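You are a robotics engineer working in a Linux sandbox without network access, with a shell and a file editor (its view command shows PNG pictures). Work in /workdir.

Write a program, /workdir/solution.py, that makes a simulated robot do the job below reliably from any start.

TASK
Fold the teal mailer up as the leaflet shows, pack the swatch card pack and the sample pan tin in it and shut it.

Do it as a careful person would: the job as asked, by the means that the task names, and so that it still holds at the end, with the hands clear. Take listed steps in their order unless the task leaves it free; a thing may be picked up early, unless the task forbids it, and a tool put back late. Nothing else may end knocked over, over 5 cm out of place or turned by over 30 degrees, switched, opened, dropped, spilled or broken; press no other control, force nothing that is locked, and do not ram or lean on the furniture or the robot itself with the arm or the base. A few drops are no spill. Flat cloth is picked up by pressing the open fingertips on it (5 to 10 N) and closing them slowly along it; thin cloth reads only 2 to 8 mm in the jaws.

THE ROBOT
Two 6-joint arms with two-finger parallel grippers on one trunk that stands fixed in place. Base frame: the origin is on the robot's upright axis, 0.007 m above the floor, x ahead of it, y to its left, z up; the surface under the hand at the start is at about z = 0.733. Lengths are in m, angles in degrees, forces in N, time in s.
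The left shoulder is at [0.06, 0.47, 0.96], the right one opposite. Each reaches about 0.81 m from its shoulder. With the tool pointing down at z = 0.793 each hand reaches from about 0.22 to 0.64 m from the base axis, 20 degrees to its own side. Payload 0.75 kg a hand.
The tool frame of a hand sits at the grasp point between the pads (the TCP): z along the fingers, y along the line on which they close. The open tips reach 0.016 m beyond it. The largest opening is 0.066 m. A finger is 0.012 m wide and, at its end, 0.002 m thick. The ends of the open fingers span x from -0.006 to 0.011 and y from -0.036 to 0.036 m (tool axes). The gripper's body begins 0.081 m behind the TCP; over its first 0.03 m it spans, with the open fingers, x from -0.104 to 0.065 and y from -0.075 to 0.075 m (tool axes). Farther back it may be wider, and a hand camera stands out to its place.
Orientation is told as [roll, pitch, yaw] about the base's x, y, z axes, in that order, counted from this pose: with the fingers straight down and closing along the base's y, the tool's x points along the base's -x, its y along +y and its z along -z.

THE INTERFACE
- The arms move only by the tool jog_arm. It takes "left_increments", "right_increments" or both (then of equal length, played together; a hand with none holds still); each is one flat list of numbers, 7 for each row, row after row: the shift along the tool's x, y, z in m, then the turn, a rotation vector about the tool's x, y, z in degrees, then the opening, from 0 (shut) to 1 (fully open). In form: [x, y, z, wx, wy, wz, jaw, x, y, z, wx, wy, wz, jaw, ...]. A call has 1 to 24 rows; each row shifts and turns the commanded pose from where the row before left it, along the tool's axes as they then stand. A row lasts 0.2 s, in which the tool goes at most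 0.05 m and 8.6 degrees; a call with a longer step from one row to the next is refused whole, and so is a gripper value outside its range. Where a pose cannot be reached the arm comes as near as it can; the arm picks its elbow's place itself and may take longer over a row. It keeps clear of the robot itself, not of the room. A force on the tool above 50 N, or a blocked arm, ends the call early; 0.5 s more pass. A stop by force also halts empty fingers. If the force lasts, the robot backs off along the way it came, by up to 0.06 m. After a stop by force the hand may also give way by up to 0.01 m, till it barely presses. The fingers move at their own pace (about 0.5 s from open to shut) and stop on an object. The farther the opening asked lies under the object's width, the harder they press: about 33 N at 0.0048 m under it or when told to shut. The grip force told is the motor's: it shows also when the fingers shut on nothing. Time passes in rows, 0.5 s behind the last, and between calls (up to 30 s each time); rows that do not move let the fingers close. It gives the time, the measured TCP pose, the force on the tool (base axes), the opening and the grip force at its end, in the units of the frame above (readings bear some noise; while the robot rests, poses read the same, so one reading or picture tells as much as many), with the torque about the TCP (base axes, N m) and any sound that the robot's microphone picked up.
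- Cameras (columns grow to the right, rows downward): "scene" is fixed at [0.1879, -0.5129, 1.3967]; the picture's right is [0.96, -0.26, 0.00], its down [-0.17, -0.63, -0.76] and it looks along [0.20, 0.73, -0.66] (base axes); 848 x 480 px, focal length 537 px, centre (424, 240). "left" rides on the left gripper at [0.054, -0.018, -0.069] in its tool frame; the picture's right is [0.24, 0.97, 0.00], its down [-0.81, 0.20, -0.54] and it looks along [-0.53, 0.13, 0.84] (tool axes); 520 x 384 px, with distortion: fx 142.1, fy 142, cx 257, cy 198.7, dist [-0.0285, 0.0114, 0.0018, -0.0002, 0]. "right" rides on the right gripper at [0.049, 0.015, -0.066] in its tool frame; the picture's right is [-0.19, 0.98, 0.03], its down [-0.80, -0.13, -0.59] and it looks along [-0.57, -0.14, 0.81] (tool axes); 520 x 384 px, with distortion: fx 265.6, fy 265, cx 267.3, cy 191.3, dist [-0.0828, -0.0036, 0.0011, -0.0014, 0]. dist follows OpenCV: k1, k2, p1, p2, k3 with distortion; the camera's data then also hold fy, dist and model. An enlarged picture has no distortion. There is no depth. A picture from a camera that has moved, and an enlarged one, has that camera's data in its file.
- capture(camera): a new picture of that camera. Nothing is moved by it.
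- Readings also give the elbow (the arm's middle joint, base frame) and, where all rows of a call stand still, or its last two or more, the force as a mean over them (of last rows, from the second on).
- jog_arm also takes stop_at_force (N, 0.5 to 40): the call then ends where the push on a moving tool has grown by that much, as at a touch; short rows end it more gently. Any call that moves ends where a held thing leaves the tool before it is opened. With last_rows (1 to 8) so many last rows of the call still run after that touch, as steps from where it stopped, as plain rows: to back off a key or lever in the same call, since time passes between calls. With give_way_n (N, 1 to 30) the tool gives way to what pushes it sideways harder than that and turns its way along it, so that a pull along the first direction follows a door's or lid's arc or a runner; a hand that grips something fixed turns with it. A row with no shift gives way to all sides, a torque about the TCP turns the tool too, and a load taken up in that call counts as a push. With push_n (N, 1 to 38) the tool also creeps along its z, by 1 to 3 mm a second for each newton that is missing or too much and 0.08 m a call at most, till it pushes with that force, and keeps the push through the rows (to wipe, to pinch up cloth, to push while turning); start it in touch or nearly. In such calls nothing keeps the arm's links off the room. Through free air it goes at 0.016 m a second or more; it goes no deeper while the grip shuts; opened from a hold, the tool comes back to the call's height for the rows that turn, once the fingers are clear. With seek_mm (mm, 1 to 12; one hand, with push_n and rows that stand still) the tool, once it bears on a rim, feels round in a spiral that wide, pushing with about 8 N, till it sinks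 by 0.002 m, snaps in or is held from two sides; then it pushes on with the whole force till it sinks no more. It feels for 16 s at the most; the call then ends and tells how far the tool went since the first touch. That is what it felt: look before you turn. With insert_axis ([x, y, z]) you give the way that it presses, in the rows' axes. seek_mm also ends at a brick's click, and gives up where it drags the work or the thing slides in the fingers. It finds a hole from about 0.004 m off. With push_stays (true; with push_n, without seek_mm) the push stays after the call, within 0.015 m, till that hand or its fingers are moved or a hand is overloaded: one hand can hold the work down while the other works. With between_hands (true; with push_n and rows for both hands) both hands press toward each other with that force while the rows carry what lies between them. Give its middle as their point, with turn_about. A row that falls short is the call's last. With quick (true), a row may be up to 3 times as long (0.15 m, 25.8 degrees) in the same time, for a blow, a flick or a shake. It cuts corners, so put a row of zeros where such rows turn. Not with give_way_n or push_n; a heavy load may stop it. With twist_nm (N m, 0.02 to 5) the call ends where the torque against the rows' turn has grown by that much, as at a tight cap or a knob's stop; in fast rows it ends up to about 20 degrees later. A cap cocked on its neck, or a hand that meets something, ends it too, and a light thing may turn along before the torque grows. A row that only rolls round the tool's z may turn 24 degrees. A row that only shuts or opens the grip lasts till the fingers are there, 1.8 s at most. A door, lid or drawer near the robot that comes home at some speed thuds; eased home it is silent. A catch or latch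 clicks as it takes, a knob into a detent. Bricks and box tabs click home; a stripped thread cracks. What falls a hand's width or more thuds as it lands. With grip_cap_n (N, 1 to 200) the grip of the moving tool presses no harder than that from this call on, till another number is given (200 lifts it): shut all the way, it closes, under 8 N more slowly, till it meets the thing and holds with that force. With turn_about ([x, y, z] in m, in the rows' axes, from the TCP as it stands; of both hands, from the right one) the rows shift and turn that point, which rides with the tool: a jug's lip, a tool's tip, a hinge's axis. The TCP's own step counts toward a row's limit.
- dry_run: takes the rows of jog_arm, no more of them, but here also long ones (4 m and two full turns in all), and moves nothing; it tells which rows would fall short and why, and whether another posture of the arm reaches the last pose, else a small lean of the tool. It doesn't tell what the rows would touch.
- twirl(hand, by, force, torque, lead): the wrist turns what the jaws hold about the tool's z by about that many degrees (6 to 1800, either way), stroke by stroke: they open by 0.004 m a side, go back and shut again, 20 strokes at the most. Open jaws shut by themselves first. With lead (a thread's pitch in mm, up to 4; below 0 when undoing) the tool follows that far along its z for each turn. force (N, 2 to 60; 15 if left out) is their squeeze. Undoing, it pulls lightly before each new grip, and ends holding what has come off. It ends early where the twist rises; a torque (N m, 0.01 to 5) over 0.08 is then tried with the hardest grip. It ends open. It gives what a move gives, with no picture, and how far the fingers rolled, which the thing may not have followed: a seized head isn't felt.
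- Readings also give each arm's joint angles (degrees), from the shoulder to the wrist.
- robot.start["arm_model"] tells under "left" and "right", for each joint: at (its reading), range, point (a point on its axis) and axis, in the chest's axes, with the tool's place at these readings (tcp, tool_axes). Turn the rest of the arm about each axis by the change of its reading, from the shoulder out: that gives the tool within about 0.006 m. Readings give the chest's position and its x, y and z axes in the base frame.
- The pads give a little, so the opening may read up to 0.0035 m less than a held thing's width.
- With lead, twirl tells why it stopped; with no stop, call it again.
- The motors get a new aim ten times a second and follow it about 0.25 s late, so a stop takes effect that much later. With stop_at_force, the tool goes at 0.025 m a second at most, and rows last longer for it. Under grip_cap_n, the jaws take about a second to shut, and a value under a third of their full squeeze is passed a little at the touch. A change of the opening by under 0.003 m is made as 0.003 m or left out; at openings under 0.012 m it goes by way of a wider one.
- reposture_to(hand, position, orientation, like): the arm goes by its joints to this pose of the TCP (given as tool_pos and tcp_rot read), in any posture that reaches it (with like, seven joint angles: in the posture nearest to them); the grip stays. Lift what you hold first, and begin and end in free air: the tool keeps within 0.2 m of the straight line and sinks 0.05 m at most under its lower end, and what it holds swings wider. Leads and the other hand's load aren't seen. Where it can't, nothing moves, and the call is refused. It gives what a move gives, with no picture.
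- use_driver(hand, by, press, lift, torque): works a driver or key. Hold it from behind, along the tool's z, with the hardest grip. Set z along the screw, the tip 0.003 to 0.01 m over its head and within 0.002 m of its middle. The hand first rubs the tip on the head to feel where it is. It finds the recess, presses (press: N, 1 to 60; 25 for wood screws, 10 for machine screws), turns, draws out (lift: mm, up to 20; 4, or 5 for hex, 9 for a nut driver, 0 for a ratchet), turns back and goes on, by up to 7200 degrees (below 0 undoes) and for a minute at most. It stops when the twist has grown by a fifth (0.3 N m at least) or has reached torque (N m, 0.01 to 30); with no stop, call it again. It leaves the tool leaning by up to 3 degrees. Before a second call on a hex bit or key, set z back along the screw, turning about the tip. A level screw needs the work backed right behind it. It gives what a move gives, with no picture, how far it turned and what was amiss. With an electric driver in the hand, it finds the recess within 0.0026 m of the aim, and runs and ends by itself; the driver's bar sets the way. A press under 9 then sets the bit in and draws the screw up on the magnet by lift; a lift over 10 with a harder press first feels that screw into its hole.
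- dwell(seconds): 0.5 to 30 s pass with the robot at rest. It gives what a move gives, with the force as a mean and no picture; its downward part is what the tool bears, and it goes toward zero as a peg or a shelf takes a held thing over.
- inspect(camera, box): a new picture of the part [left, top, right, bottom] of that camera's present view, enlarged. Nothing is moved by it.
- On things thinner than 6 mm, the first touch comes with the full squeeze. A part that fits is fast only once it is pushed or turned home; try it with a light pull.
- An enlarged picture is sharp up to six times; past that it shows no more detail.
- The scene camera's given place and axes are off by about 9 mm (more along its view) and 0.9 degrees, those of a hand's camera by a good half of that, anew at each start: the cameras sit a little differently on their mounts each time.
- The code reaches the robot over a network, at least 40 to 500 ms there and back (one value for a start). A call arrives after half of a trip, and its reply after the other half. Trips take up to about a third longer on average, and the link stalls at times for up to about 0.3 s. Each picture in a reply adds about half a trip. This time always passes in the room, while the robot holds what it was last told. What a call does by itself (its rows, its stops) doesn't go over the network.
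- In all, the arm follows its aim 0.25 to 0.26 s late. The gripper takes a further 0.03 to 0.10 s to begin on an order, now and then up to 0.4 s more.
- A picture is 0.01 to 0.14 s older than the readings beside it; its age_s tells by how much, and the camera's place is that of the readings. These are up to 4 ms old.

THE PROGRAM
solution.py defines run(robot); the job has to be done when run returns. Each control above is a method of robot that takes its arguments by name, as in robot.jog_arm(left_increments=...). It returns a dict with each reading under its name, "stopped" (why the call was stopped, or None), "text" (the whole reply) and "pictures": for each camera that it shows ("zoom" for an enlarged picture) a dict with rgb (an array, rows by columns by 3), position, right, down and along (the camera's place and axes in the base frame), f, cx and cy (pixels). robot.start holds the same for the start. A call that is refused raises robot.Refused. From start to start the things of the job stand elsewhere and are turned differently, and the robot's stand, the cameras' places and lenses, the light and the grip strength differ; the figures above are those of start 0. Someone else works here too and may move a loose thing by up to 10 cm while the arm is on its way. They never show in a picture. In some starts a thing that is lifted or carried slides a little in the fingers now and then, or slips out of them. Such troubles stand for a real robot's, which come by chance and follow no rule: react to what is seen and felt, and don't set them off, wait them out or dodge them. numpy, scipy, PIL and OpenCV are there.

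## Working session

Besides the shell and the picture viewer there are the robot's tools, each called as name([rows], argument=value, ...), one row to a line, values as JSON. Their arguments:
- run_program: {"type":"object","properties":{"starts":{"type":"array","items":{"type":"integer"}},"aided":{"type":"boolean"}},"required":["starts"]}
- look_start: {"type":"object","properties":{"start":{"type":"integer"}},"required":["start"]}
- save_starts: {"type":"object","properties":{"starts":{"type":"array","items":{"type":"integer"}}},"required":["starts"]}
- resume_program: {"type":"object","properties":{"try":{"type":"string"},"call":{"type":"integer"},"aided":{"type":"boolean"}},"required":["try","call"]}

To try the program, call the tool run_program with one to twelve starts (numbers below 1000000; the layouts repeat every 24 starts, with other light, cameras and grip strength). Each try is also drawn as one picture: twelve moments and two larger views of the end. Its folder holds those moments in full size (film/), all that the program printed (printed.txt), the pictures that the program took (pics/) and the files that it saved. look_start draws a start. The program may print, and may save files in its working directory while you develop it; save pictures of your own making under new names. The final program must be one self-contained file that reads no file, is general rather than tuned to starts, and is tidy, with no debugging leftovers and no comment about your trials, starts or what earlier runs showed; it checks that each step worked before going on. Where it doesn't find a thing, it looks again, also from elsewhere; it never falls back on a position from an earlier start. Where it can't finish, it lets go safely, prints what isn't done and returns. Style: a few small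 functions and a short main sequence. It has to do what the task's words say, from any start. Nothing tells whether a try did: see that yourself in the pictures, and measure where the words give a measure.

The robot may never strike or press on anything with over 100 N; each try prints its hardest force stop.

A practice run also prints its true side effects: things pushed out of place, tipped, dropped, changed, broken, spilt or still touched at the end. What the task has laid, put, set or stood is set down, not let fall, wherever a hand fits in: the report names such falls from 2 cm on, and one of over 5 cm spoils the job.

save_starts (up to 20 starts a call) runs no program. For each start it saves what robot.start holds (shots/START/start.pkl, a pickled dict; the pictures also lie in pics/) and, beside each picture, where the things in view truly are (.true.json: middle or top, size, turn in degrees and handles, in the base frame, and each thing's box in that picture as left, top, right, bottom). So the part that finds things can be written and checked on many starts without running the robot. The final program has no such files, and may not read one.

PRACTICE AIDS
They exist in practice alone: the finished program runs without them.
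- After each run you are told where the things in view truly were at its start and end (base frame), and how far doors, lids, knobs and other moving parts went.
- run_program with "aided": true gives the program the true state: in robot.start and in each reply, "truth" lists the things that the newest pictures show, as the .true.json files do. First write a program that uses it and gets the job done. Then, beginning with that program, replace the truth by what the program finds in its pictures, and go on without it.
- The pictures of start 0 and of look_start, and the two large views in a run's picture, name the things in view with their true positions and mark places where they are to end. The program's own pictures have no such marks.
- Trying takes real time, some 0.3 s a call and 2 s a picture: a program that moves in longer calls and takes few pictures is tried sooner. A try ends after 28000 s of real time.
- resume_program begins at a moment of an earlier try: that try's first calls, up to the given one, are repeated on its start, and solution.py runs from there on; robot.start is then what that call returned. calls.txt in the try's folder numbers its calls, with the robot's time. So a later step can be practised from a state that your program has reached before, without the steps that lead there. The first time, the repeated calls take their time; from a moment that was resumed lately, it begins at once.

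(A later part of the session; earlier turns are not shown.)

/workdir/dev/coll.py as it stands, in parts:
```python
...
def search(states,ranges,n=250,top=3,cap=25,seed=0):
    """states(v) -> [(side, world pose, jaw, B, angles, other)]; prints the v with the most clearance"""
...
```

```bash
cd /workdir && for n in 0 3 2 7; do echo "== $n"; cat runs/064_start$n/steps.txt | cut -c1-170 | head -24; done
```

```text
== 0
CK fold_walls 35 t93
48 set_out round [359 148 -172] err [0 -2 0] [449 -188 169]87 [444 359 137]85
75 set_out round [361 147 -172] err [-2 -1 0] [449 -188 170]87 [473 371 180]85
78 drag L q92
121 set_out round [335 23 -94] err [-1 0 0] [449 -188 170]88 [473 371 180]85
125 drag L q92
151 set_out round [335 23 -94] err [-1 1 0] [449 -188 168]88 [473 371 180]85
155 drag L q92
182 set_out round [335 21 -94] err [0 0 0] [449 -188 170]89 [473 371 180]85
186 drag L q92
210 set_out round [336 20 -94] err [0 1 0] [449 -188 168]87 [473 371 180]85
214 drag L q93
240 set_out round [336 20 -94] err [0 1 0] [449 -188 169]88 [473 371 180]85
244 drag L q91
269 set_out round [336 22 -94] err [0 0 0] [449 -188 168]88 [473 371 180]85
273 drag L q93
300 set_out round [336 22 -94] err [0 0 0] [449 -188 167]88 [473 371 180]85
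304 drag L q91
335 set_out round [336 22 -94] err [-1 0 0] [449 -188 169]87 [473 371 180]85
339 drag L q92
367 set_out round [336 21 -94] err [0 0 0] [449 -188 169]89 [473 371 180]85
371 drag L q92
396 set_out round [337 18 -94] err [2 1 0] [449 -188 169]88 [473 371 180]85
400 drag L q93
== 3
CK fold_walls 33 t90
46 set_out round [466 -156 -10] err [1 0 0] [287 -466 73]88 [454 211 -85]86
75 set_out round [464 -155 -10] err [-1 1 0] [287 -466 73]89 [473 325 179]85
78 drag R q90
105 set_out round [365 -21 -77] err [-2 0 1] [287 -466 74]88 [473 325 180]87
109 drag R q92
166 set_out round [367 -20 -78] err [-2 2 0] [287 -466 73]89 [473 325 180]87
170 drag R q91
212 set_out round [365 -18 -78] err [-1 0 1] [287 -466 72]89 [473 325 179]87
216 drag R q92
245 set_out round [369 -15 -80] err [-2 2 0] [287 -467 73]89 [473 325 179]87
249 drag R q91
277 set_out round [369 -16 -80] err [-1 1 0] [287 -466 73]89 [473 325 179]85
281 drag R q90
308 set_out round [371 -14 -80] err [-3 1 0] [286 -466 73]89 [473 325 179]88
312 drag R q92
341 set_out round [371 -12 -80] err [-3 1 0] [287 -466 73]88 [473 324 180]87
345 drag R q92
370 set_out round [372 -14 -80] err [-2 2 0] [287 -466 73]89 [473 325 179]86
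374 drag R q91
401 set_out round [371 -12 -80] err [-3 1 0] [287 -466 73]89 [473 325 179]86
405 drag R q91
431 set_out round [372 -12 -80] err [-3 1 1] [287 -466 74]88 [473 325 180]87
435 drag R q92
== 2
CK fold_walls 33 t91
46 set_out round [407 -109 -176] err [-2 2 0] [265 -358 -51]88 [621 142 54]80
50 drag R q91
 !! 79 stops so far: 1, the hardest at 50 N | stopped in row 12 (right hand): the force on the tool passed its limit at 50 N (the readings are from after the stop); the c
TROUBLE Trouble stopped in row 12 (right hand): the force on the tool passed its limit at 50 N (the readin stages:1564 fold_walls:1446 __enter__:141 holding:1438 insist:8
== 7
CK fold_walls 34 t93
47 set_out round [373 13 -96] err [1 1 0] [270 -288 115]85 [356 313 23]83
74 set_out round [373 13 -96] err [1 1 0] [270 -288 115]86 [321 378 75]78
78 drag L q87
104 set_out round [370 16 -95] err [0 1 0] [270 -288 115]85 [321 378 75]77
108 drag L q89
137 set_out round [370 14 -95] err [1 1 0] [270 -288 115]85 [321 379 75]78
141 drag L q89
168 set_out round [370 18 -95] err [-1 1 0] [270 -288 115]85 [321 378 75]78
172 drag L q89
198 set_out round [369 18 -95] err [-2 1 0] [270 -288 115]85 [321 378 75]78
202 drag L q89
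228 set_out round [369 17 -95] err [0 1 0] [270 -288 115]85 [321 379 75]78
232 drag L q89
284 set_out round [369 17 -95] err [0 2 0] [270 -288 115]86 [321 378 75]77
288 drag L q88
340 set_out round [369 16 -95] err [-1 2 0] [270 -288 114]85 [321 378 75]78
344 drag L q90
 !! 356 stops so far: 1, the hardest at 50 N | stopped in row 1 (left hand): the force on the tool passed its limit at 50 N (the readings are from after the stop); the co
TROUBLE Trouble stopped in row 1 (left hand): the force on the tool passed its limit at 50 N (the readings stages:1564 fold_walls:1446 __enter__:141 holding:1438 insist:8
```

```bash
cd /workdir && awk '$1>=77 && $1<=150' runs/064_start0/log.txt | cut -c1-120 | head -90
```

```text
77 [drag] L(-77 0 120) e(-2 -1 -1) F(7 -8 0) w66 box(2 1 0 y0 t0) 
79 [probe] L(-85 0 14) e(-2 1 2) F(1 1 3) w0 box(0 0 0 y0 t0) 
80 L(-85 0 7) e(-1 0 1) F(1 0 3) w0 box(0 0 0 y0 t0) 
81 L(-85 0 7) e(1 -1 -1) F(7 -8 2) w0 box(0 0 0 y0 t0) 
82 L(-85 0 7) e(1 0 -2) F(4 -4 2) w0 box(0 0 0 y0 t0) 
83 L(-85 0 7) e(-1 0 1) F(8 -8 2) w0 box(0 0 0 y0 t0) 
84 L(-85 0 7) e(0 -1 0) F(6 -7 3) w0 box(0 0 0 y0 t0) 
85 L(-85 0 -2) e(-1 -1 5) F(8 -9 12) w0 box(-1 1 0 y0 t0) 
86 L(-76 0 14) e(1 -2 -2) F(-7 7 -5) w0 box(-1 1 0 y0 t0) 
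87 L(-76 0 7) e(1 -2 0) F(2 -3 2) w0 box(-1 1 0 y0 t0) 
88 L(-76 0 7) e(0 0 1) F(-1 2 3) w0 box(-1 1 0 y0 t0) 
89 L(-76 0 -2) e(1 0 5) F(6 -7 12) w0 box(-1 1 0 y0 t0) 
90 [work_loose] L(-76 0 4) e(2 -1 -1) F(-2 2 -4) w0 box(-1 1 0 y0 t0) 
91 L(-76 0 4) e(2 -1 -1) F(-2 1 -4) w30 box(-1 1 0 y0 t0) 
92 [probe] L(-74 0 14) e(0 1 -2) F(-7 8 -4) w0 box(-1 1 0 y0 t0) 
93 L(-74 0 7) e(1 0 -2) F(2 -3 2) w0 box(-1 1 0 y0 t0) 
94 L(-74 0 7) e(0 0 1) F(-3 3 3) w0 box(-1 1 0 y0 t0) 
95 L(-74 0 -2) e(0 0 5) F(6 -6 9) w0 box(-1 1 0 y0 t0) 
96 [work_loose] L(-74 0 4) e(1 -1 0) F(-3 4 -5) w0 box(-1 1 0 y0 t0) 
97 L(-74 0 4) e(1 -1 0) F(-4 5 -5) w30 box(-1 0 0 y0 t0) 
98 [probe] L(-78 0 14) e(-1 0 0) F(2 -1 -5) w0 box(-1 0 0 y0 t0) 
99 L(-78 0 7) e(-3 3 4) F(3 -3 1) w0 box(-1 0 0 y0 t0) 
100 L(-78 0 7) e(3 -2 -2) F(7 -8 3) w0 box(-1 0 0 y0 t0) 
101 L(-78 0 7) e(1 0 0) F(7 -7 2) w0 box(-1 0 0 y0 t0) 
102 L(-78 0 -2) e(1 0 2) F(8 -8 8) w0 box(-1 0 0 y0 t0) 
104 [drag] L(20 47 -1) e(-2 -5 1) F(5 -12 8) w0 box(40 115 0 y77 t0) 
105 [work_loose] L(-77 0 6) e(-2 1 -2) F(2 2 -5) w0 box(-3 -10 0 y-4 t0) 
106 L(-77 0 6) e(-1 1 0) F(5 4 -4) w30 box(-2 -10 0 y-4 t0) 
107 [drag] L(-77 0 66) e(-2 0 -2) F(-2 0 -4) w30 box(-2 -10 0 y-4 t0) 
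108 [look_for_items] R(420 -48 262) e(0 -1 0) F(-3 6 2) w66 box(-2 -10 0 y-4 t0) 
110 L(-380 -48 262) e(-1 0 1) F(2 7 2) w66 box(-2 -10 0 y-4 t0) 
112 R(250 -12 284) e(-1 1 -1) F(4 -3 -2) w66 L(-210 -12 284) e(0 -1 -1) F(-6 -4 -3) w66 box(-2 -10 0 y-4 t0) 
115 R(250 -18 284) e(-2 1 -2) F(5 -6 -3) w66 L(-210 -18 284) e(1 0 -1) F(-5 -6 -4) w66 box(-2 -10 0 y-4 t0) 
118 R(250 -24 287) e(-1 1 -2) F(4 -7 -3) w66 L(-210 -24 287) e(0 1 -1) F(-5 -8 -4) w66 box(-2 -10 0 y-4 t0) 
121 R(420 -48 262) e(-1 1 0) F(-3 5 3) w66 L(-380 -48 262) e(0 0 1) F(2 7 3) w66 box(-2 -10 0 y-4 t0) 
124 [drag] L(-77 0 120) e(0 0 -1) F(-7 -6 0) w66 box(1 0 0 y0 t0) 
126 [probe] L(-85 0 14) e(-1 0 1) F(2 3 2) w0 box(1 1 0 y0 t0) 
127 L(-85 0 7) e(-2 1 0) F(1 2 3) w0 box(1 1 0 y0 t0) 
128 L(-85 0 7) e(1 0 0) F(3 2 3) w0 box(1 1 0 y0 t0) 
129 L(-85 0 -2) e(1 0 5) F(-6 -5 13) w0 box(1 1 0 y0 t0) 
130 L(-76 0 14) e(0 -1 -2) F(-2 -1 -5) w0 box(1 1 0 y0 t0) 
131 L(-76 0 7) e(3 1 0) F(-5 -5 4) w0 box(1 1 0 y0 t0) 
132 L(-76 0 7) e(0 1 0) F(-6 -6 2) w0 box(1 1 0 y0 t0) 
133 L(-76 0 -2) e(-1 0 2) F(-6 -5 6) w0 box(1 1 0 y0 t0) 
134 [drag] L(-74 0 0) e(-2 -2 1) F(-9 -9 5) w0 box(1 0 0 y0 t0) 
135 [work_loose] L(-77 0 6) e(-2 0 0) F(4 3 -4) w0 box(-2 -6 0 y-4 t0) 
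136 L(-77 0 6) e(-1 0 1) F(5 3 -4) w30 box(-2 -6 0 y-4 t0) 
137 [drag] L(-77 0 66) e(-2 0 -2) F(-1 -1 -5) w30 box(-2 -6 0 y-4 t0) 
138 [look_for_items] R(420 -43 262) e(0 0 -1) F(-3 6 2) w66 box(-2 -6 0 y-4 t0) 
140 L(-380 -43 262) e(0 1 2) F(3 7 2) w66 box(-2 -6 0 y-4 t0) 
142 R(250 -7 284) e(-1 0 0) F(5 -4 -2) w66 L(-210 -7 284) e(1 0 -1) F(-5 -4 -3) w66 box(-2 -6 0 y-4 t0) 
145 R(250 -13 284) e(-1 0 -1) F(5 -6 -3) w66 L(-210 -13 284) e(0 0 -1) F(-5 -7 -4) w66 box(-2 -6 0 y-4 t0) 
148 R(250 -19 287) e(-1 1 -2) F(5 -7 -3) w66 L(-210 -19 287) e(0 1 -1) F(-5 -8 -4) w66 box(-2 -6 0 y-4 t0) 
```

```bash
cd /workdir && awk '$1>=77 && $1<=125' runs/064_start3/log.txt | cut -c1-120 | grep -v '^#' | head -50
```

```text
77 [drag] R(77 0 120) e(2 1 -4) F(-13 -11 -2) w66 box(1 -1 0 y0 t0) 
79 [probe] R(69 0 14) e(-1 1 -1) F(2 3 3) w0 box(0 0 0 y0 t0) 
80 R(69 0 7) e(-1 1 -2) F(4 2 2) w0 box(0 0 0 y0 t0) 
81 R(69 0 7) e(-1 0 0) F(-1 -1 3) w0 box(0 0 0 y0 t0) 
82 R(69 0 -2) e(0 0 5) F(1 2 11) w0 box(0 0 0 y0 t0) 
83 R(77 0 14) e(0 -1 2) F(-11 -9 1) w0 box(0 0 0 y0 t0) 
84 R(77 0 7) e(1 0 2) F(-5 -5 2) w0 box(0 0 0 y0 t0) 
85 R(77 0 7) e(0 1 -1) F(-8 -7 2) w0 box(0 0 0 y0 t0) 
86 R(77 0 -2) e(-1 0 2) F(-13 -11 7) w0 box(0 0 0 y0 t0) 
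88 [drag] R(-89 45 0) e(2 1 1) F(5 10 0) w0 box(-120 115 0 y-67 t0) 
89 [work_loose] R(77 0 6) e(1 -2 -1) F(-6 5 -5) w0 box(3 -20 0 y12 t0) 
90 R(77 0 6) e(1 -2 0) F(-6 6 -5) w30 box(3 -20 0 y12 t0) 
91 [drag] R(77 0 66) e(-2 0 -1) F(3 -2 -4) w30 box(3 -20 0 y12 t0) 
93 [look_for_items] R(380 -88 260) e(-1 -2 2) F(-3 6 1) w66 box(3 -20 0 y12 t0) 
94 L(-420 -88 260) e(2 2 0) F(2 6 2) w66 box(3 -20 0 y12 t0) 
96 R(210 -52 284) e(-3 0 -2) F(5 -4 -2) w66 L(-250 -52 284) e(0 -3 0) F(-5 -4 -2) w66 box(3 -20 0 y12 t0) 
99 R(210 -58 284) e(-3 1 -2) F(5 -7 -4) w66 L(-250 -58 284) e(0 0 -1) F(-5 -6 -4) w66 box(3 -20 0 y12 t0) 
102 R(210 -64 287) e(-1 1 -2) F(5 -9 -4) w66 L(-250 -64 287) e(0 0 -2) F(-5 -8 -4) w66 box(3 -20 0 y12 t0) 
105 R(380 -88 260) e(-3 0 1) F(-3 7 3) w66 L(-420 -88 260) e(0 -2 1) F(2 6 2) w66 box(3 -20 0 y12 t0) 
108 [drag] R(77 0 120) e(-1 1 -2) F(6 -8 1) w66 box(2 0 0 y-1 t0) 
110 [probe] R(69 0 14) e(0 -1 -2) F(-2 3 2) w0 box(0 1 0 y0 t0) 
111 R(69 0 7) e(0 -1 -1) F(-1 3 3) w0 box(0 1 0 y0 t0) 
112 R(69 0 7) e(2 -3 -3) F(-2 4 1) w0 box(0 1 0 y0 t0) 
113 R(69 0 7) e(1 0 2) F(-2 2 3) w0 box(0 1 0 y0 t0) 
114 R(69 0 7) e(-1 2 -1) F(-2 3 3) w0 box(0 1 0 y0 t0) 
115 R(69 0 7) e(1 0 0) F(-1 3 3) w0 box(0 1 0 y0 t0) 
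116 R(69 0 -2) e(0 0 5) F(7 -6 10) w0 box(0 1 0 y0 t0) 
117 R(77 0 14) e(1 0 -1) F(-7 9 -4) w0 box(0 1 0 y0 t0) 
118 R(77 0 7) e(1 0 -3) F(2 -2 1) w0 box(0 1 0 y0 t0) 
119 R(77 0 7) e(-1 0 4) F(-2 2 2) w0 box(0 1 0 y0 t0) 
120 R(77 0 7) e(2 -1 0) F(0 -2 2) w0 box(0 1 0 y0 t0) 
121 R(77 0 7) e(-1 1 1) F(-3 2 3) w0 box(0 1 0 y0 t0) 
122 R(77 0 7) e(1 0 0) F(3 -5 2) w0 box(0 1 0 y0 t0) 
123 R(77 0 -2) e(1 0 5) F(4 -6 10) w0 box(0 1 0 y0 t0) 
124 [work_loose] R(77 0 4) e(0 1 2) F(-6 8 -5) w0 box(0 1 0 y0 t0) 
125 R(77 0 4) e(0 1 2) F(-1 2 0) w30 box(0 1 0 y0 t0) 
```

```bash
cd /workdir && awk '$1>=51' runs/064_start2/log.txt | cut -c1-120 | grep -v '^#' | head -50; echo; awk '$1>=345' runs/064_start7/log.txt | cut -c1-120 | grep -v '^#'; for n in 0 1 2 3 4 5 6 7 8 9 10 11; do python3 - <<E
import re
out=[];cur=None
for l in open('runs/064_start$n/log.txt'):
    if l[0]=='#': continue
    m=re.search(r'\[(\w+)\]',l)
    if m: 
        prev=cur;cur=m[1]
        if cur=='work_loose' and prev=='drag': out.append(0); on=True
        else: on=False
    if on: out[-1]+=1
print($n,[o-2 for o in out])
E
done
```

```text
51 [probe] R(69 0 14) e(-1 2 0) F(2 1 3) w0 box(-1 0 0 y0 t0) 
52 R(69 0 7) e(0 2 -1) F(5 4 2) w0 box(-1 0 0 y0 t0) 
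53 R(69 0 7) e(0 -1 0) F(6 5 3) w0 box(-1 0 0 y0 t0) 
54 R(69 0 -2) e(-1 -2 5) F(7 7 11) w0 box(-2 -2 0 y0 t0) 
55 R(77 0 14) e(-1 0 -1) F(-5 -5 -4) w0 box(-1 -1 0 y0 t0) 
56 R(77 0 7) e(0 0 -2) F(0 0 3) w0 box(-1 -1 0 y0 t0) 
57 R(77 0 7) e(0 1 -1) F(0 0 2) w0 box(-1 -1 0 y0 t0) 
58 R(77 0 -2) e(0 2 5) F(4 6 12) w0 box(-1 -1 0 y0 t0) 
59 [work_loose] R(77 0 4) e(0 0 0) F(-5 -4 -6) w0 box(-2 -2 0 y0 t0) 
60 R(77 0 4) e(1 1 1) F(-3 -3 -5) w30 box(-2 -2 0 y0 t0) 
61 [probe] R(79 0 14) e(0 0 1) F(-6 -6 -5) w0 box(-2 -2 0 y0 t0) 
62 R(79 0 7) e(1 0 0) F(-1 -1 3) w0 box(-2 -2 0 y0 t0) 
63 R(79 0 -2) e(1 0 5) F(6 8 13) w0 box(-2 -2 0 y0 t0) 
64 [work_loose] R(79 0 4) e(2 1 -1) F(-4 -3 -5) w0 box(-1 -2 0 y0 t0) 
65 R(79 0 4) e(2 1 0) F(-3 -4 -5) w30 box(-1 -2 0 y0 t0) 
66 [probe] R(75 0 14) e(-1 0 1) F(0 -1 -4) w0 box(-1 -2 0 y0 t0) 
67 R(75 0 7) e(-1 1 1) F(6 5 4) w0 box(-1 -2 0 y0 t0) 
68 R(75 0 7) e(0 -2 1) F(4 6 3) w0 box(-1 -2 0 y0 t0) 
69 R(75 0 7) e(1 0 -1) F(6 5 2) w0 box(-1 -2 0 y0 t0) 
70 R(75 0 7) e(1 1 0) F(6 5 4) w0 box(-1 -2 0 y0 t0) 
71 R(75 0 -2) e(0 0 2) F(8 6 6) w0 box(-1 -2 0 y0 t0) 
74 [drag] R(19 -11 -1) e(-1 0 1) F(6 8 5) w0 box(-5 -86 0 y74 t0) 
75 [work_loose] R(77 0 6) e(0 -2 -3) F(-2 2 -6) w0 box(1 16 2 y-12 t0) 
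76 R(77 0 6) e(-1 -2 -2) F(-2 3 -5) w1 box(-2 1 2 y0 t1) 
77 R(77 0 6) e(-1 -2 -1) F(7 -6 2) w1 box(-2 0 3 y0 t0) Lfe=1
78 R(77 0 6) e(-1 -1 0) F(7 -6 2) w1 box(-2 1 3 y0 t2) Rbe=1 front=1
79 R(77 -3 5) e(0 0 0) F(5 -5 0) w6 box(-1 1 0 y0 t0) 

345 [probe] L(-85 0 14) e(-1 -2 -1) F(2 1 3) w0 box(1 0 0 y0 t0) 
346 L(-85 0 7) e(-2 -2 -1) F(1 1 2) w0 box(1 0 0 y0 t0) 
347 L(-85 0 7) e(0 0 -2) F(-1 -2 2) w0 box(1 0 0 y0 t0) 
348 L(-85 0 7) e(0 1 0) F(1 1 3) w0 box(1 0 0 y0 t0) 
349 L(-85 0 -2) e(-1 0 5) F(0 0 15) w0 box(1 0 0 y0 t0) 
350 L(-76 0 14) e(0 1 1) F(0 0 -5) w0 box(1 0 0 y0 t0) 
351 L(-76 0 7) e(2 2 3) F(-1 -1 2) w0 box(1 0 0 y0 t0) 
352 L(-76 0 7) e(-1 -1 -1) F(-6 -4 2) w0 box(1 0 0 y0 t0) 
353 L(-76 0 -2) e(0 -1 2) F(-8 -7 6) w0 box(1 0 0 y0 t0) 
354 [drag] L(-75 -4 0) e(-1 1 0) F(8 7 -1) w0 box(1 0 0 y0 t0) 
355 [work_loose] L(-77 0 6) e(-5 -2 -4) F(3 3 -5) w0 box(-4 -3 0 y-5 t0) 
356 L(-80 -1 4) e(0 0 0) F(-1 -1 4) w22 box(-6 -1 0 y-4 t0) 
0 [0, 0, 0, 0, 0, 0, 0, 0, 0, 0, 0, 0, 0]
1 [2, 0, 0, 0, 0, 0, 0]
2 [3]
3 [0, 0, 0, 0, 0, 0, 0, 0, 0, 0, 0, 0]
4 [0, 0, 0, 0, 0, 0, 0, 0, 0, 0]
5 [0, 0, 3, 0]
6 [4]
7 [0, 0, 0, 0, 0, 0]
8 [2]
9 [0, 0, 0]
10 [0, 0, 0, 0, 0, 0, 0, 0, 0, 0, 0, 0, 0]
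11 [0, 2]
```

```bash
cd /workdir && ls runs | tail -25 | tr '\n' ' '; for d in runs/059_start0 runs/062*; do echo == $d; grep -v '^#' $d/log.txt | cut -c1-110 | awk '/\[drag\]/{c++} c>=1' | head -24; done
```

```text
056_start19 056_start2 056_start20 056_start5 056_start66 056_start9 057_start0 058_start0 059_start1 060_start0 061_start0 062_start0 063_start0 064_start0 064_start1 064_start10 064_start11 064_start2 064_start3 064_start4 064_start5 064_start6 064_start7 064_start8 064_start9 == runs/059_start0
== runs/062_start0grep: runs/059_start0/log.txt: No such file or directory
```

```bash
cd /workdir && for d in runs/059_start1 ; do echo == $d; grep -v '^#' $d/log.txt | cut -c1-110 | awk '/\[drag\]/{c++} c>=1' | head -16; done; for d in runs/058_start0 runs/060_start0 runs/061_start0 runs/062_start0; do echo == $d; ls $d; cut -c1-120 $d/printed.txt | tail -16; done
```

```text
== runs/059_start1
98 [drag] L(77 0 120) e(2 1 -2) F(12 3 0) w66 box(0 0 0 y0 t0) 
100 L(77 0 14) e(2 1 -1) F(-3 0 2) w0 box(0 -1 0 y0 t0) 
101 L(77 0 7) e(4 2 -4) F(5 2 3) w0 box(0 -1 0 y0 t0) 
102 L(77 0 7) e(0 -1 1) F(-3 -2 2) w0 box(0 -1 0 y0 t0) 
103 L(77 0 7) e(0 -1 0) F(0 0 3) w0 box(0 -1 0 y0 t0) 
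104 L(77 0 7) e(-2 0 0) F(-2 -1 2) w0 box(0 -1 0 y0 t0) 
105 L(77 0 7) e(0 -1 0) F(-3 -2 2) w0 box(0 -1 0 y0 t0) 
106 L(77 0 -2) e(0 0 2) F(17 4 9) w0 box(0 -1 0 y0 t0) 
107 L(77 0 -2) e(1 0 3) F(7 2 0) w0 box(1 -1 0 y0 t0) 
108 L(77 0 -2) e(1 0 3) F(7 2 0) w0 box(1 -1 0 y0 t0) 
112 L(23 116 -1) e(-1 -2 2) F(14 1 4) w1 box(46 41 0 y109 t0) 
113 L(77 0 -1) e(-1 2 2) F(-3 -8 7) w1 box(-1 3 0 y0 t0) 
114 L(77 0 59) e(0 1 -2) F(-1 -3 -4) w1 box(0 1 56 y1 t0) 
115 [look_for_items] R(314 249 265) e(1 1 0) F(-6 3 2) w66 box(0 1 57 y1 t0) 
117 L(-216 -352 265) e(0 -2 0) F(-3 5 2) w1 box(-263 -414 261 y50 t1) 
119 R(174 145 284) e(-1 -2 0) F(6 1 -2) w66 L(-130 -200 284) e(1 1 -2) F(0 -6 -3) w1 box(-178 -260 279 y50 t20
== runs/058_start0
calls.txt
film
film.png
log.txt
moves.pkl
pics
printed.txt
slot.ck
solution.py
-3 [-3.1 -0.1  6.9] [-3.8  0.3  4.2] [-7.8 10.8 17. ]
-2 [-1.6 -0.1  6.9] [-1.2 -0.7  3.6] [-3.2  5.7 15.5]
-1.3 [-1.   0.3  7.4] [-0.6 -0.7  1.1] [-1.5  7.5 14.2]
-0.6 [-0.8 -0.2  6.4] [ 0.  -0.9  1.2] [-3.6  8.3 15.7]
0 [-0.1 -0.4  6.7] [ 0.7 -1.2  1.3] [-2.8  6.7 13.2]
0.6 [ 0.5 -0.3  7.5] [ 1.  -1.1  1. ] [-3.   6.7 10.8]
1.3 [1.1 0.1 6.3] [ 1.7 -0.4  1.3] [-2.6  6.2  9.9]
2 [2.2 0.5 6.8] [ 2.4 -0.5  4.2] [-6.1 10.4 21.8]
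3 [3.2 0.1 6.4] [ 3.5 -0.2  4.3] [-5.1  8.6 17.4]
in 0 [-0.1  0.7  1.3] 0.0 [-0.5  1.1  1.5]
CHECKPOINT slot call 79 t 140.9
err [ 0.1 -2.  -1. ] -0.0 [0.3 1.5 1.5] 0.0
err [ 3.5  2.3 -1. ] 0.0 [0.  1.7 1.6] 0.0
err [ 1.1 -2.3 -1. ] 1.0 [0.8 1.1 2. ] 1.0
err [-0.9  0.  -1. ] 0.0 [0.7 0.1 2.4] 1.0
== runs/060_start0
calls.txt
film
film.png
log.txt
moves.pkl
pics
printed.txt
solution.py
steps.txt
plain -2 w 0.0 up 8.0 free False [-1.8  1.3  1. ]
yaw -2 w 0.3 up 7.0 free False [-1.8  1.3 -0. ]
== runs/061_start0
calls.txt
film
film.png
log.txt
moves.pkl
pics
printed.txt
solution.py
steps.txt
== runs/062_start0
calls.txt
film
film.png
log.txt
looks.pkl
moves.pkl
pics
printed.txt
solution.py
steps.txt
```

```bash
cd /workdir && grep -n -A22 '^def drag' runs/059_start1/solution.py | tail -14; grep -n -A32 '^def drag' runs/059_start1/solution.py | tail -10; grep -n -A25 '^def run' runs/060_start0/solution.py | head -30;  grep -n -A30 '^def run' runs/062_start0/solution.py | head -30; cat runs/062_start0/steps.txt | cut -c1-120; sed -n 105,114p runs/059_start1/calls.txt | cut -c1-200
```

```text
1343-    if not frames:
1344-        raise Trouble("the mailer lies out of reach")
1345-    rig.travel(s, in_reach(s, job.frame @ pose(120 * Z) @ T), OPEN, parked(s))
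1346-    for dx in (0, 2, -2, 4, -4, 1, -1) if job.locate(rig.look(s)) else ():
1347-        rig.move({s: job.frame @ pose([dx, 0, 14]) @ T}, {s: 0}, grip_cap_n=200)
1348-        rig.settle(s, job.frame @ pose([dx, 0, 7]) @ T, 0.9)
1349-        rig.move({s: [job.frame @ pose([dx, 0, -2]) @ T] * 2}, step=2)
1350-        job.grip(s, 14)
1351-        if job.grip(s, 14) < 4:
1352-            rig.move({s: [frame @ pose(-Z) @ T for frame in frames]}, step=6, turn=3)
1353-            job.frame = frames[-1]
1354-            job.grip(s, 0)
1355-            break
1356-    rig.move({s: pose(60 * Z) @ rig.arms[s].aim})
1357-
1358-
1359-def set_out(job):
1360-    """Brings the mailer to where both hands can work on it, with the things to pack out of the way."""
1361-    for _ in range(14):
1362-        views = look_for_items(job)
1363-        covered = (panel_at(carry(inv(job.frame), TABLE_GRID)) > 0) | (distance_to(np.array([item.pose[:3, 3] for item in job.items])) < 40)
1364-        path, work, moves = plan(job, table_top(views, job.frame[2, 3], covered))
1365-        if moves:
1366-            move_aside(job, *moves[0], work)
1598:def run(robot):
1599-    L=Lab(robot,'058_start0/slot'); rig=L.rig; job=L.job; s=-1; arm=rig.arms[s]
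1600-    T=inv(job.frame)@arm.aim; x0=np.sign(T[0,3])*77.2; R=T[:3,:3]
1601-    def at(z,r=(0,0,0),dx=0): return job.frame@tip([x0+dx,0,z],rot(r)@R)
1602-    def up(): return (L.true()[0]-job.frame)[2,3]
1603-    def enter(z):
1604-        L.sync()
1605-        for dx in(0,1.5,-1.5,3,-3):
1606-            rig.move({s:at(14,dx=dx)},{s:0}); rig.settle(s,at(7,dx=dx),.9); rig.move({s:[at(z,dx=dx)]*2},step=2); job.grip(s,14)
1607-            if job.grip(s,14)<4: break
1608-        F=job.frame
1609-        for a in(8,0):
1610-            job.frame=F@laid(0,0,a,0); rig.move({s:at(z+1)},step=6,turn=3)
1611-    ways={'plain':lambda:[], 'yaw':lambda:[at(0,(0,0,6)),at(0,(0,0,-6)),at(0)],
1612-      'along':lambda:[at(2,(28,0,0)),at(3,(-28,0,0)),at(4)], 'across':lambda:[at(0,(0,15,0)),at(1,(0,-15,0)),at(2)]}
1613-    for name,z in (('plain',-2),('yaw',-2),('along',-2),('across',-2),('plain',0),('along',-2),('across',-2)):
1614-        note(name,z)
1615-        job.grip(s,0); w=job.grip(s,0); rig.move({s:ways[name]()+[at(10)]},step=3,turn=4); h=up(); job.grip(s,14); free=job.grip(s,14)>6
1616-        print(name,z,'w',round(w,1),'up',round(h,1),'free',free,place_of(inv(job.frame)@L.true()[0]))
1617-        if free: enter(z)
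1618-        else: rig.move({s:at(-1)},step=3)
1619-
1620-_run=run
1621:def run(robot):
1622-    try: _run(robot); step_note('END',TRACE.spy.n,f't{TRACE.spy.t:.0f} real{time.time()-TRACE.t0:.0f}')
1623-    except Exception as e:
1624-        import traceback; step_note('TROUBLE',type(e).__name__,str(e)[:90],*[f'{f.name}:{f.lineno}' for f in traceback.extract_tb(e.__traceback__)[2:9]])
1625-        if MOCK: raise
1626-        if TRACE: TRACE.zoom()
1628:def run(robot):
1629-    global on_base
1630-    L=Lab(robot,'058_start0/slot'); rig=L.rig; job=L.job; s=-1; arm=rig.arms[s]
1631-    T=inv(job.frame)@arm.aim; x=np.sign(T[0,3]); T=tip([76.75*x,0,0],T[:3,:3]); z=job.frame[2,3]
1632-    for off,goal in((35,laid(350,90,-180,z)),(45,laid(350,80,-190,z)),(25,laid(350,90,-180,z))):
1633-        rig.move({s:goal@T},step=6,turn=3); job.frame=goal
1634-        on_base=lambda h,F:tip(carry(F,[-off*x,0,3])-10*h*Y,lean(48,-90*h,90))
1635-        note(off)
1636-        rig.travel(-s, pose(70 * Z) @ on_base(-s,goal), 0, parked(-s)); rig.touch(-s,on_base(-s,goal),7); job.grip(s,0)
1637-        for up in(2,4,6,8,11,15): rig.move({s:pose(up*Z)@goal@T,-s:rig.arms[-s].aim})
1638-        if job.grip(s,30)<8: rig.move({s:goal@T},step=3); rig.move({-s:pose(70*Z)@on_base(-s,goal)}); rig.travel(-s,parked(-s),0); continue
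1639-        rig.move({-s:pose(70*Z)@on_base(-s,goal),s:pose(100*Z)@goal@T}); rig.travel(-s,parked(-s),0); rig.travel(s,parked(s),0)
1640-        if off!=25: enter_slot(job,s,T)
1641-
1642-_run=run
1643:def run(robot):
1644-    try: _run(robot); step_note('END',TRACE.spy.n,f't{TRACE.spy.t:.0f} real{time.time()-TRACE.t0:.0f}')
1645-    except Exception as e:
1646-        import traceback; step_note('TROUBLE',type(e).__name__,str(e)[:90],*[f'{f.name}:{f.lineno}' for f in traceback.extract_tb(e.__traceback__)[2:9]])
1647-        if MOCK: raise
1648-        if TRACE: TRACE.zoom()
121 enter_slot L q92
END 146 t309 real191
105 183.7 s jog_arm
106 185.5 s jog_arm
107 192.3 s jog_arm
108 193.5 s jog_arm
109 198.9 s jog_arm
110 204.3 s jog_arm
111 209.7 s jog_arm
112 211.4 s jog_arm
113 217.3 s jog_arm
114 218.7 s jog_arm
```

```bash
cd /workdir; for n in 1 8 9 11 5; do echo "== $n"; tail -5 runs/064_start$n/steps.txt | cut -c1-200; done; grep -v '^#' runs/064_start8/log.txt | cut -c1-110 | awk '/\[hold_flat\]/{c++} c>=1' | head -60
```

```text
== 1
447 hold_flat L q94
477 start_wall L q92 back=42 Lbe=28
495 set_out round [394 -20 -93] err [1 0 0] [300 -294 -87]88 [351 397 -134]85
507 hold_flat L q91
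TROUBLE Trouble a flap won't come up off the table stages:1564 fold_walls:1449 insist:899 <genexpr>:899 start_wall:938 lift_edge:916
== 8
75 set_out round [337 82 -64] err [2 1 0] [513 -282 -173]86 [312 402 -105]85
78 drag L q90
109 set_out round [349 20 -90] err [1 0 0] [514 -282 -173]87 [311 403 -106]87
118 hold_flat L q92
TROUBLE Trouble a flap won't come up off the table stages:1564 fold_walls:1447 insist:899 <genexpr>:899 start_wall:938 lift_edge:916
== 9
447 set_out round [341 -13 -93] err [0 2 0] [473 328 -1]83
460 set_out round [341 -13 -93] err [0 2 0] [472 328 1]82
473 set_out round [340 -13 -92] err [0 1 1] [472 328 1]82 [211 -363 178]66
485 hold_flat L q95
TROUBLE Trouble a flap won't come up off the table stages:1564 fold_walls:1447 insist:899 <genexpr>:899 start_wall:938 lift_edge:916
== 11
139 set_out round [354 -12 -78] err [-1 1 -1] [309 -301 -130]87 [469 327 -121]86
143 drag R q91 d [0 -3 -1]
195 set_out round [355 -10 -90] err [-1 -1 0] [310 -301 -131]88 [469 327 -120]86
207 hold_flat L q91
TROUBLE Trouble a flap won't come up off the table stages:1564 fold_walls:1447 insist:899 <genexpr>:899 start_wall:938 lift_edge:916
== 5
276 drag L q91
305 set_out round [377 22 -92] err [0 1 1] [487 -232 -14]87 [306 343 -116]82
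317 hold_flat L q93 d [0 2 1]
 !! 340 stops so far: 1, the hardest at 59 N | stopped in row 5 (left hand): the force on the tool passed its limit at 59 N (the readings are from after the stop); the commanded 
TROUBLE Trouble stopped in row 5 (left hand): the force on the tool passed its limit at 59 N (the readings stages:1564 fold_walls:1449 insist:899 <genexpr>:899 start_wall:942 go:825 move:624
112 [hold_flat] R(128 0 53) e(1 -3 -2) F(-1 1 3) w60 box(-1 0 1 y0 t0) 
113 R(128 0 10) e(1 -1 0) F(4 -5 4) w60 box(-1 0 1 y0 t0) 
114 R(128 0 3) e(-2 3 5) F(5 -5 12) w60 box(-3 4 1 y0 t0) 
115 R(128 0 1) e(-4 4 7) F(5 -5 13) w60 box(-5 6 1 y-1 t0) 
116 R(128 0 0) e(-4 4 8) F(4 -5 15) w60 box(-5 6 1 y-1 t0) 
117 L(-129 13 214) e(-1 0 -4) F(-3 -7 -1) w66 box(-5 6 1 y-1 t0) 
119 [lift_edge] L(-98 76 60) e(-1 -2 -1) F(-5 -7 1) w66 box(1 0 1 y0 t0) 
120 L(-98 76 17) e(1 -2 -1) F(-1 0 3) w66 box(1 0 1 y0 t0) 
121 L(-98 76 17) e(0 1 1) F(1 2 4) w66 box(1 0 1 y0 t0) 
122 L(-98 76 10) e(0 -1 -1) F(-2 -1 2) w66 box(1 0 1 y0 t0) 
123 L(-98 76 8) e(-1 -1 0) F(-4 -4 7) w66 box(1 0 1 y0 t0) 
124 L(-98 76 6) e(-1 -1 2) F(-6 -7 10) w66 box(1 0 1 y0 t0) 
125 L(-98 76 4) e(-1 0 4) F(-13 -12 12) w66 box(1 0 1 y0 t0) 
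126 L(-98 76 6) e(0 0 2) F(5 6 -4) w66 box(1 0 1 y1 t0) 
127 L(-86 76 6) e(-7 5 2) F(-13 -9 7) w66 box(1 2 1 y0 t0) 
128 L(-86 76 11) e(-6 7 0) F(-3 3 -5) w66 box(2 3 1 y-1 t0) Lbe=4
129 L(-76 76 38) e(-6 7 1) F(-5 0 -2) w66 box(2 3 1 y-1 t0) Lbe=39 Rbe=1
130 L(-99 76 60) e(1 2 -1) F(6 7 -3) w66 box(2 3 1 y-1 t0) Lbe=15
131 L(-99 76 17) e(-1 4 1) F(1 2 2) w66 box(2 3 1 y-1 t0) 
132 L(-99 76 17) e(0 1 -1) F(1 2 3) w66 box(2 3 1 y-1 t0) 
133 L(-99 76 17) e(0 -2 -2) F(2 2 2) w66 box(2 3 1 y-1 t0) 
134 L(-99 76 17) e(1 -2 2) F(2 3 4) w66 box(2 3 1 y-1 t0) 
135 L(-99 76 17) e(0 -2 1) F(0 0 3) w66 box(2 3 1 y-1 t0) 
136 L(-99 76 10) e(-1 -3 -1) F(-1 -1 2) w66 box(2 3 1 y-1 t0) 
137 L(-99 76 8) e(-1 -3 0) F(-4 -6 6) w66 box(2 3 1 y-1 t0) 
138 L(-99 76 6) e(-1 -3 2) F(-5 -7 10) w66 box(2 3 1 y-1 t0) 
139 L(-99 76 4) e(-1 -3 4) F(-8 -10 14) w66 box(2 3 1 y-1 t0) 
140 L(-99 76 6) e(-1 -3 2) F(-3 -4 0) w66 box(2 3 1 y-1 t0) 
141 L(-86 76 6) e(-1 -1 2) F(-8 -8 3) w66 box(2 4 1 y-1 t0) 
142 L(-86 76 11) e(1 2 2) F(6 7 -4) w66 box(2 5 1 y-1 t0) Lbe=21
143 L(-76 76 38) e(-2 1 -1) F(-3 -1 -4) w66 box(2 6 3 y-2 t2) Lbe=39 Rfe=2 Rout=2
144 L(-100 76 60) e(-2 0 0) F(7 8 -3) w66 box(2 6 1 y-2 t0) Lbe=16 Rout=-0
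145 L(-100 76 17) e(-1 1 -1) F(-2 -1 3) w66 box(2 6 1 y-2 t0) 
146 L(-100 76 17) e(1 -3 1) F(2 2 2) w66 box(2 6 1 y-2 t0) 
147 L(-100 76 17) e(1 0 1) F(1 2 3) w66 box(2 6 1 y-2 t0) 
148 L(-100 76 17) e(-1 -1 0) F(2 1 3) w66 box(2 6 1 y-2 t0) 
149 L(-100 76 17) e(0 1 0) F(1 1 2) w66 box(2 6 1 y-2 t0) 
150 L(-100 76 10) e(-1 1 1) F(1 1 3) w66 box(2 6 1 y-2 t0) 
151 L(-100 76 8) e(-1 1 2) F(2 2 3) w66 box(2 6 1 y-2 t0) 
152 L(-100 76 6) e(-1 1 2) F(1 0 5) w66 box(2 6 1 y-2 t0) 
153 L(-100 76 4) e(-1 1 4) F(-1 -1 8) w66 box(2 6 1 y-2 t0) 
154 L(-100 76 6) e(-1 1 2) F(4 6 -5) w66 box(2 6 1 y-2 t0) 
155 L(-86 76 6) e(-3 3 2) F(-10 -8 4) w66 box(2 6 1 y-2 t0) 
156 L(-86 76 11) e(2 2 2) F(3 3 -6) w66 box(2 6 1 y-2 t0) Lbe=20
157 L(-76 76 38) e(-2 2 -2) F(-3 -1 -5) w66 box(2 7 4 y-2 t2) Lbe=38 Rout=2
158 L(-98 76 60) e(-1 2 0) F(7 8 -3) w66 box(2 7 1 y-2 t0) Lbe=16 Rout=-0
159 L(-98 76 17) e(-3 2 1) F(1 2 3) w66 box(2 7 1 y-2 t0) 
160 L(-98 76 17) e(2 -1 -1) F(1 2 3) w66 box(2 7 1 y-2 t0) 
161 L(-98 76 17) e(-2 -1 -1) F(3 3 2) w66 box(2 7 1 y-2 t0) 
162 L(-98 76 17) e(2 0 0) F(2 2 3) w66 box(2 7 1 y-2 t0) 
163 L(-98 76 17) e(0 -1 -2) F(3 3 1) w66 box(2 7 1 y-2 t0) 
164 L(-98 76 10) e(0 0 -1) F(0 0 3) w66 box(2 7 1 y-2 t0) 
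165 L(-98 76 8) e(-1 -1 0) F(-1 -3 5) w66 box(2 7 1 y-2 t0) 
166 L(-98 76 6) e(-1 -1 2) F(-3 -4 8) w66 box(2 7 1 y-2 t0) 
167 L(-98 76 4) e(-1 -1 4) F(-7 -7 12) w66 box(2 7 1 y-2 t0) 
168 L(-98 76 6) e(-1 -1 2) F(2 1 -1) w66 box(2 7 1 y-2 t0) 
169 L(-86 76 6) e(-4 4 2) F(-12 -9 7) w66 box(2 7 1 y-2 t0) 
170 L(-86 76 11) e(2 1 0) F(3 3 -5) w66 box(2 7 1 y-2 t0) Lbe=19
171 L(-76 76 38) e(-2 1 -2) F(-1 -2 -6) w66 box(2 7 4 y-2 t3) Lbe=37 Rout=3
172 L(-99 76 60) e(1 1 -1) F(6 7 -3) w66 box(2 7 1 y-2 t0) Lbe=17 Rout=-0
```

```bash
cd /workdir && grep -v '^#' runs/064_start9/log.txt | cut -c1-110 | awk '/\[hold_flat\]/{c++} c>=1' | grep -v ' 17) ' | head -44; echo;  grep -v '^#' runs/064_start5/log.txt | cut -c1-120 | tail -31| grep -v ' 17) '
```

```text
476 [hold_flat] R(128 0 53) e(2 -1 -3) F(0 1 3) w60 box(0 -1 1 y-1 t0) 
477 R(128 0 10) e(-1 0 0) F(3 -4 5) w60 box(0 -1 1 y-1 t0) 
478 R(128 0 10) e(1 1 0) F(4 -4 4) w60 box(1 -1 1 y-1 t0) 
479 R(128 0 10) e(0 0 0) F(4 -4 3) w60 box(2 -1 1 y-1 t0) 
480 R(128 0 3) e(-2 1 5) F(5 -4 9) w60 box(-1 1 1 y-1 t0) 
481 R(128 0 1) e(-3 2 7) F(5 -5 13) w60 box(-2 2 1 y-1 t0) 
482 R(128 0 0) e(-4 2 8) F(5 -5 14) w60 box(-2 3 1 y-1 t0) 
484 L(-130 17 216) e(-1 1 -4) F(-3 -7 0) w66 box(-2 3 1 y-1 t0) 
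486 [lift_edge] L(-98 76 60) e(3 0 0) F(-6 -7 1) w66 box(-1 1 1 y0 t0) 
492 L(-98 76 10) e(-1 -1 0) F(-2 -1 5) w66 box(-1 1 1 y0 t0) 
493 L(-98 76 8) e(-1 -1 2) F(-2 -2 6) w66 box(-1 1 1 y0 t0) 
494 L(-98 76 6) e(-1 -1 4) F(-6 -5 10) w66 box(-1 1 1 y0 t0) 
495 L(-98 76 8) e(-1 -1 2) F(3 4 -2) w66 box(-1 1 1 y0 t0) 
496 L(-86 76 8) e(-7 6 2) F(-12 -6 6) w66 box(0 3 1 y-1 t0) 
497 L(-86 76 13) e(-5 8 2) F(3 10 -4) w66 box(1 5 1 y-2 t0) Lbe=6
498 L(-76 76 38) e(1 2 2) F(0 -1 -4) w66 box(1 5 1 y-2 t0) Lbe=-0
499 L(-99 76 60) e(1 1 1) F(6 8 -3) w66 box(1 5 1 y-2 t0) 
501 L(-99 76 10) e(0 0 0) F(2 2 2) w66 box(1 5 1 y-2 t0) 
502 L(-99 76 8) e(0 0 2) F(1 0 5) w66 box(1 5 1 y-2 t0) 
503 L(-99 76 6) e(0 0 4) F(-2 -1 8) w66 box(1 5 1 y-2 t0) 
504 L(-99 76 8) e(-1 0 2) F(5 6 -3) w66 box(1 5 1 y-2 t0) 
505 L(-86 76 8) e(-5 5 2) F(-11 -7 4) w66 box(1 6 1 y-2 t0) 
506 L(-86 76 13) e(-5 6 0) F(-3 3 -4) w66 box(1 6 1 y-3 t0) Lbe=4
507 L(-76 76 38) e(1 1 3) F(-1 -1 -5) w66 box(1 7 1 y-3 t0) Lbe=-0
508 L(-100 76 60) e(1 0 0) F(7 8 -3) w66 box(1 7 1 y-3 t0) 
510 L(-100 76 10) e(-1 -2 0) F(-2 -3 3) w66 box(1 7 1 y-3 t0) 
511 L(-100 76 8) e(-1 -2 2) F(-2 -4 6) w66 box(1 7 1 y-3 t0) 
512 L(-100 76 6) e(-1 -2 4) F(-5 -8 10) w66 box(1 7 1 y-3 t0) 
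513 L(-100 76 8) e(-1 -2 2) F(5 6 -2) w66 box(1 7 1 y-3 t0) 
514 L(-86 76 8) e(-4 2 2) F(-11 -8 4) w66 box(1 8 1 y-3 t0) 
515 L(-86 76 13) e(-3 6 2) F(-2 4 -5) w66 box(2 9 1 y-4 t0) Lbe=5
516 L(-76 76 38) e(1 1 3) F(-1 -1 -5) w66 box(2 10 1 y-4 t0) Lbe=-0
517 L(-98 76 60) e(2 1 3) F(6 8 -4) w66 box(2 10 1 y-4 t0) 
521 L(-98 76 10) e(0 1 3) F(0 -1 6) w66 box(2 10 1 y-4 t0) 
522 L(-98 76 8) e(0 1 5) F(0 -1 8) w66 box(2 10 1 y-4 t0) 
523 L(-98 76 11) e(0 0 2) F(5 7 -4) w66 box(2 10 1 y-4 t0) 
524 L(-86 76 11) e(0 0 2) F(-6 -7 2) w66 box(2 10 1 y-4 t0) 
525 L(-86 76 16) e(2 2 4) F(1 3 -4) w66 box(2 10 1 y-4 t0) 
526 L(-76 76 38) e(0 2 3) F(-2 0 -4) w66 box(2 10 1 y-4 t0) 
527 L(-99 76 60) e(0 1 1) F(6 7 -3) w66 box(2 10 1 y-4 t0) 
530 L(-99 76 10) e(-1 0 2) F(-1 -1 5) w66 box(2 10 1 y-4 t0) 
531 L(-99 76 8) e(-1 0 4) F(-3 -4 10) w66 box(2 10 1 y-4 t0) 
532 L(-99 76 10) e(-1 0 2) F(0 1 -2) w66 box(2 10 1 y-4 t0) 
533 L(-86 76 10) e(-2 4 2) F(-7 -7 2) w66 box(2 11 1 y-5 t0) 

299 R(250 -58 284) e(1 0 -3) F(5 -6 -4) w66 L(-210 -58 284) e(1 0 0) F(-4 -6 -4) w66 box(-2 -9 0 y-3 t0) 
302 R(250 -64 287) e(0 1 -4) F(5 -8 -4) w66 L(-210 -64 287) e(1 1 -1) F(-5 -8 -4) w66 box(-2 -9 0 y-3 t0) 
305 R(420 -88 252) e(1 -1 0) F(-2 6 3) w66 L(-380 -88 252) e(3 0 1) F(2 6 2) w66 box(-2 -9 0 y-3 t0) 
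308 [hold_flat] R(128 0 53) e(2 -2 -6) F(0 2 2) w60 box(0 -1 0 y-1 t0) 
309 R(128 0 10) e(1 0 -1) F(5 -4 5) w60 box(0 -1 0 y-1 t0) 
310 R(128 0 10) e(0 -1 -1) F(5 -4 2) w60 box(0 -1 0 y-1 t0) 
311 R(128 0 10) e(-1 0 1) F(5 -5 4) w60 box(0 -1 0 y-1 t0) 
312 R(128 0 3) e(-2 2 5) F(6 -7 12) w60 box(-1 0 0 y-1 t0) 
313 R(128 0 1) e(-3 3 7) F(7 -7 15) w60 box(-2 2 0 y-1 t0) back=40
314 R(128 0 0) e(-4 3 8) F(8 -8 16) w60 box(-3 2 0 y-2 t0) 
316 L(-127 7 213) e(0 1 -2) F(-3 -8 0) w66 box(-3 2 0 y-2 t0) 
319 [lift_edge] L(-98 -76 60) e(2 1 1) F(-5 -5 2) w66 box(0 -2 0 y-1 t0) 
324 L(-98 -76 10) e(-1 0 0) F(1 1 3) w66 box(0 -2 0 y-1 t0) 
325 L(-98 -76 8) e(-1 -1 1) F(-1 1 6) w66 box(0 -2 0 y-1 t0) 
326 L(-98 -76 6) e(-1 -1 3) F(-3 0 12) w66 box(0 -2 0 y-1 t0) 
327 L(-98 -76 7) e(-1 -1 2) F(3 4 -2) w66 box(0 -2 0 y-1 t0) 
328 L(-86 -76 7) e(-12 0 1) F(-27 -14 22) w66 box(0 -1 0 y-1 t0) 
329 L(-86 -76 12) e(-7 1 -3) F(-11 -3 -5) w66 box(0 -1 0 y-1 t0) 
330 L(-76 -76 38) e(-8 1 1) F(-13 -5 2) w66 box(0 -1 0 y0 t0) Lfe=40 front=0
332 L(-99 -76 46) e(0 -1 -1) F(6 6 -3) w66 box(0 -2 0 y0 t0) Lfe=25
334 [start_wall] L(-129 -90 46) e(-2 -1 0) F(0 2 2) w20 box(0 -2 0 y0 t0) 
335 L(-129 -90 11) e(-1 1 -1) F(-9 -5 7) w19 box(0 -1 0 y0 t0) Lfe=17
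336 L(-129 -90 11) e(-2 -1 -1) F(-12 -5 8) w19 box(0 -1 0 y0 t0) Lfe=18
337 L(-129 -90 11) e(-2 0 -2) F(-16 -6 8) w19 box(0 -1 0 y0 t0) Lfe=17
338 L(-129 -90 11) e(-2 -1 -1) F(-15 -9 7) w19 box(0 -2 0 y0 t0) Lfe=20
339 L(-129 -90 11) e(-1 0 0) F(-16 -7 7) w19 box(0 -2 0 y0 t0) 
340 L(-130 -89 9) e(0 0 0) F(-1 -2 3) w19 box(2 1 0 y1 t0) Lfe=17
```

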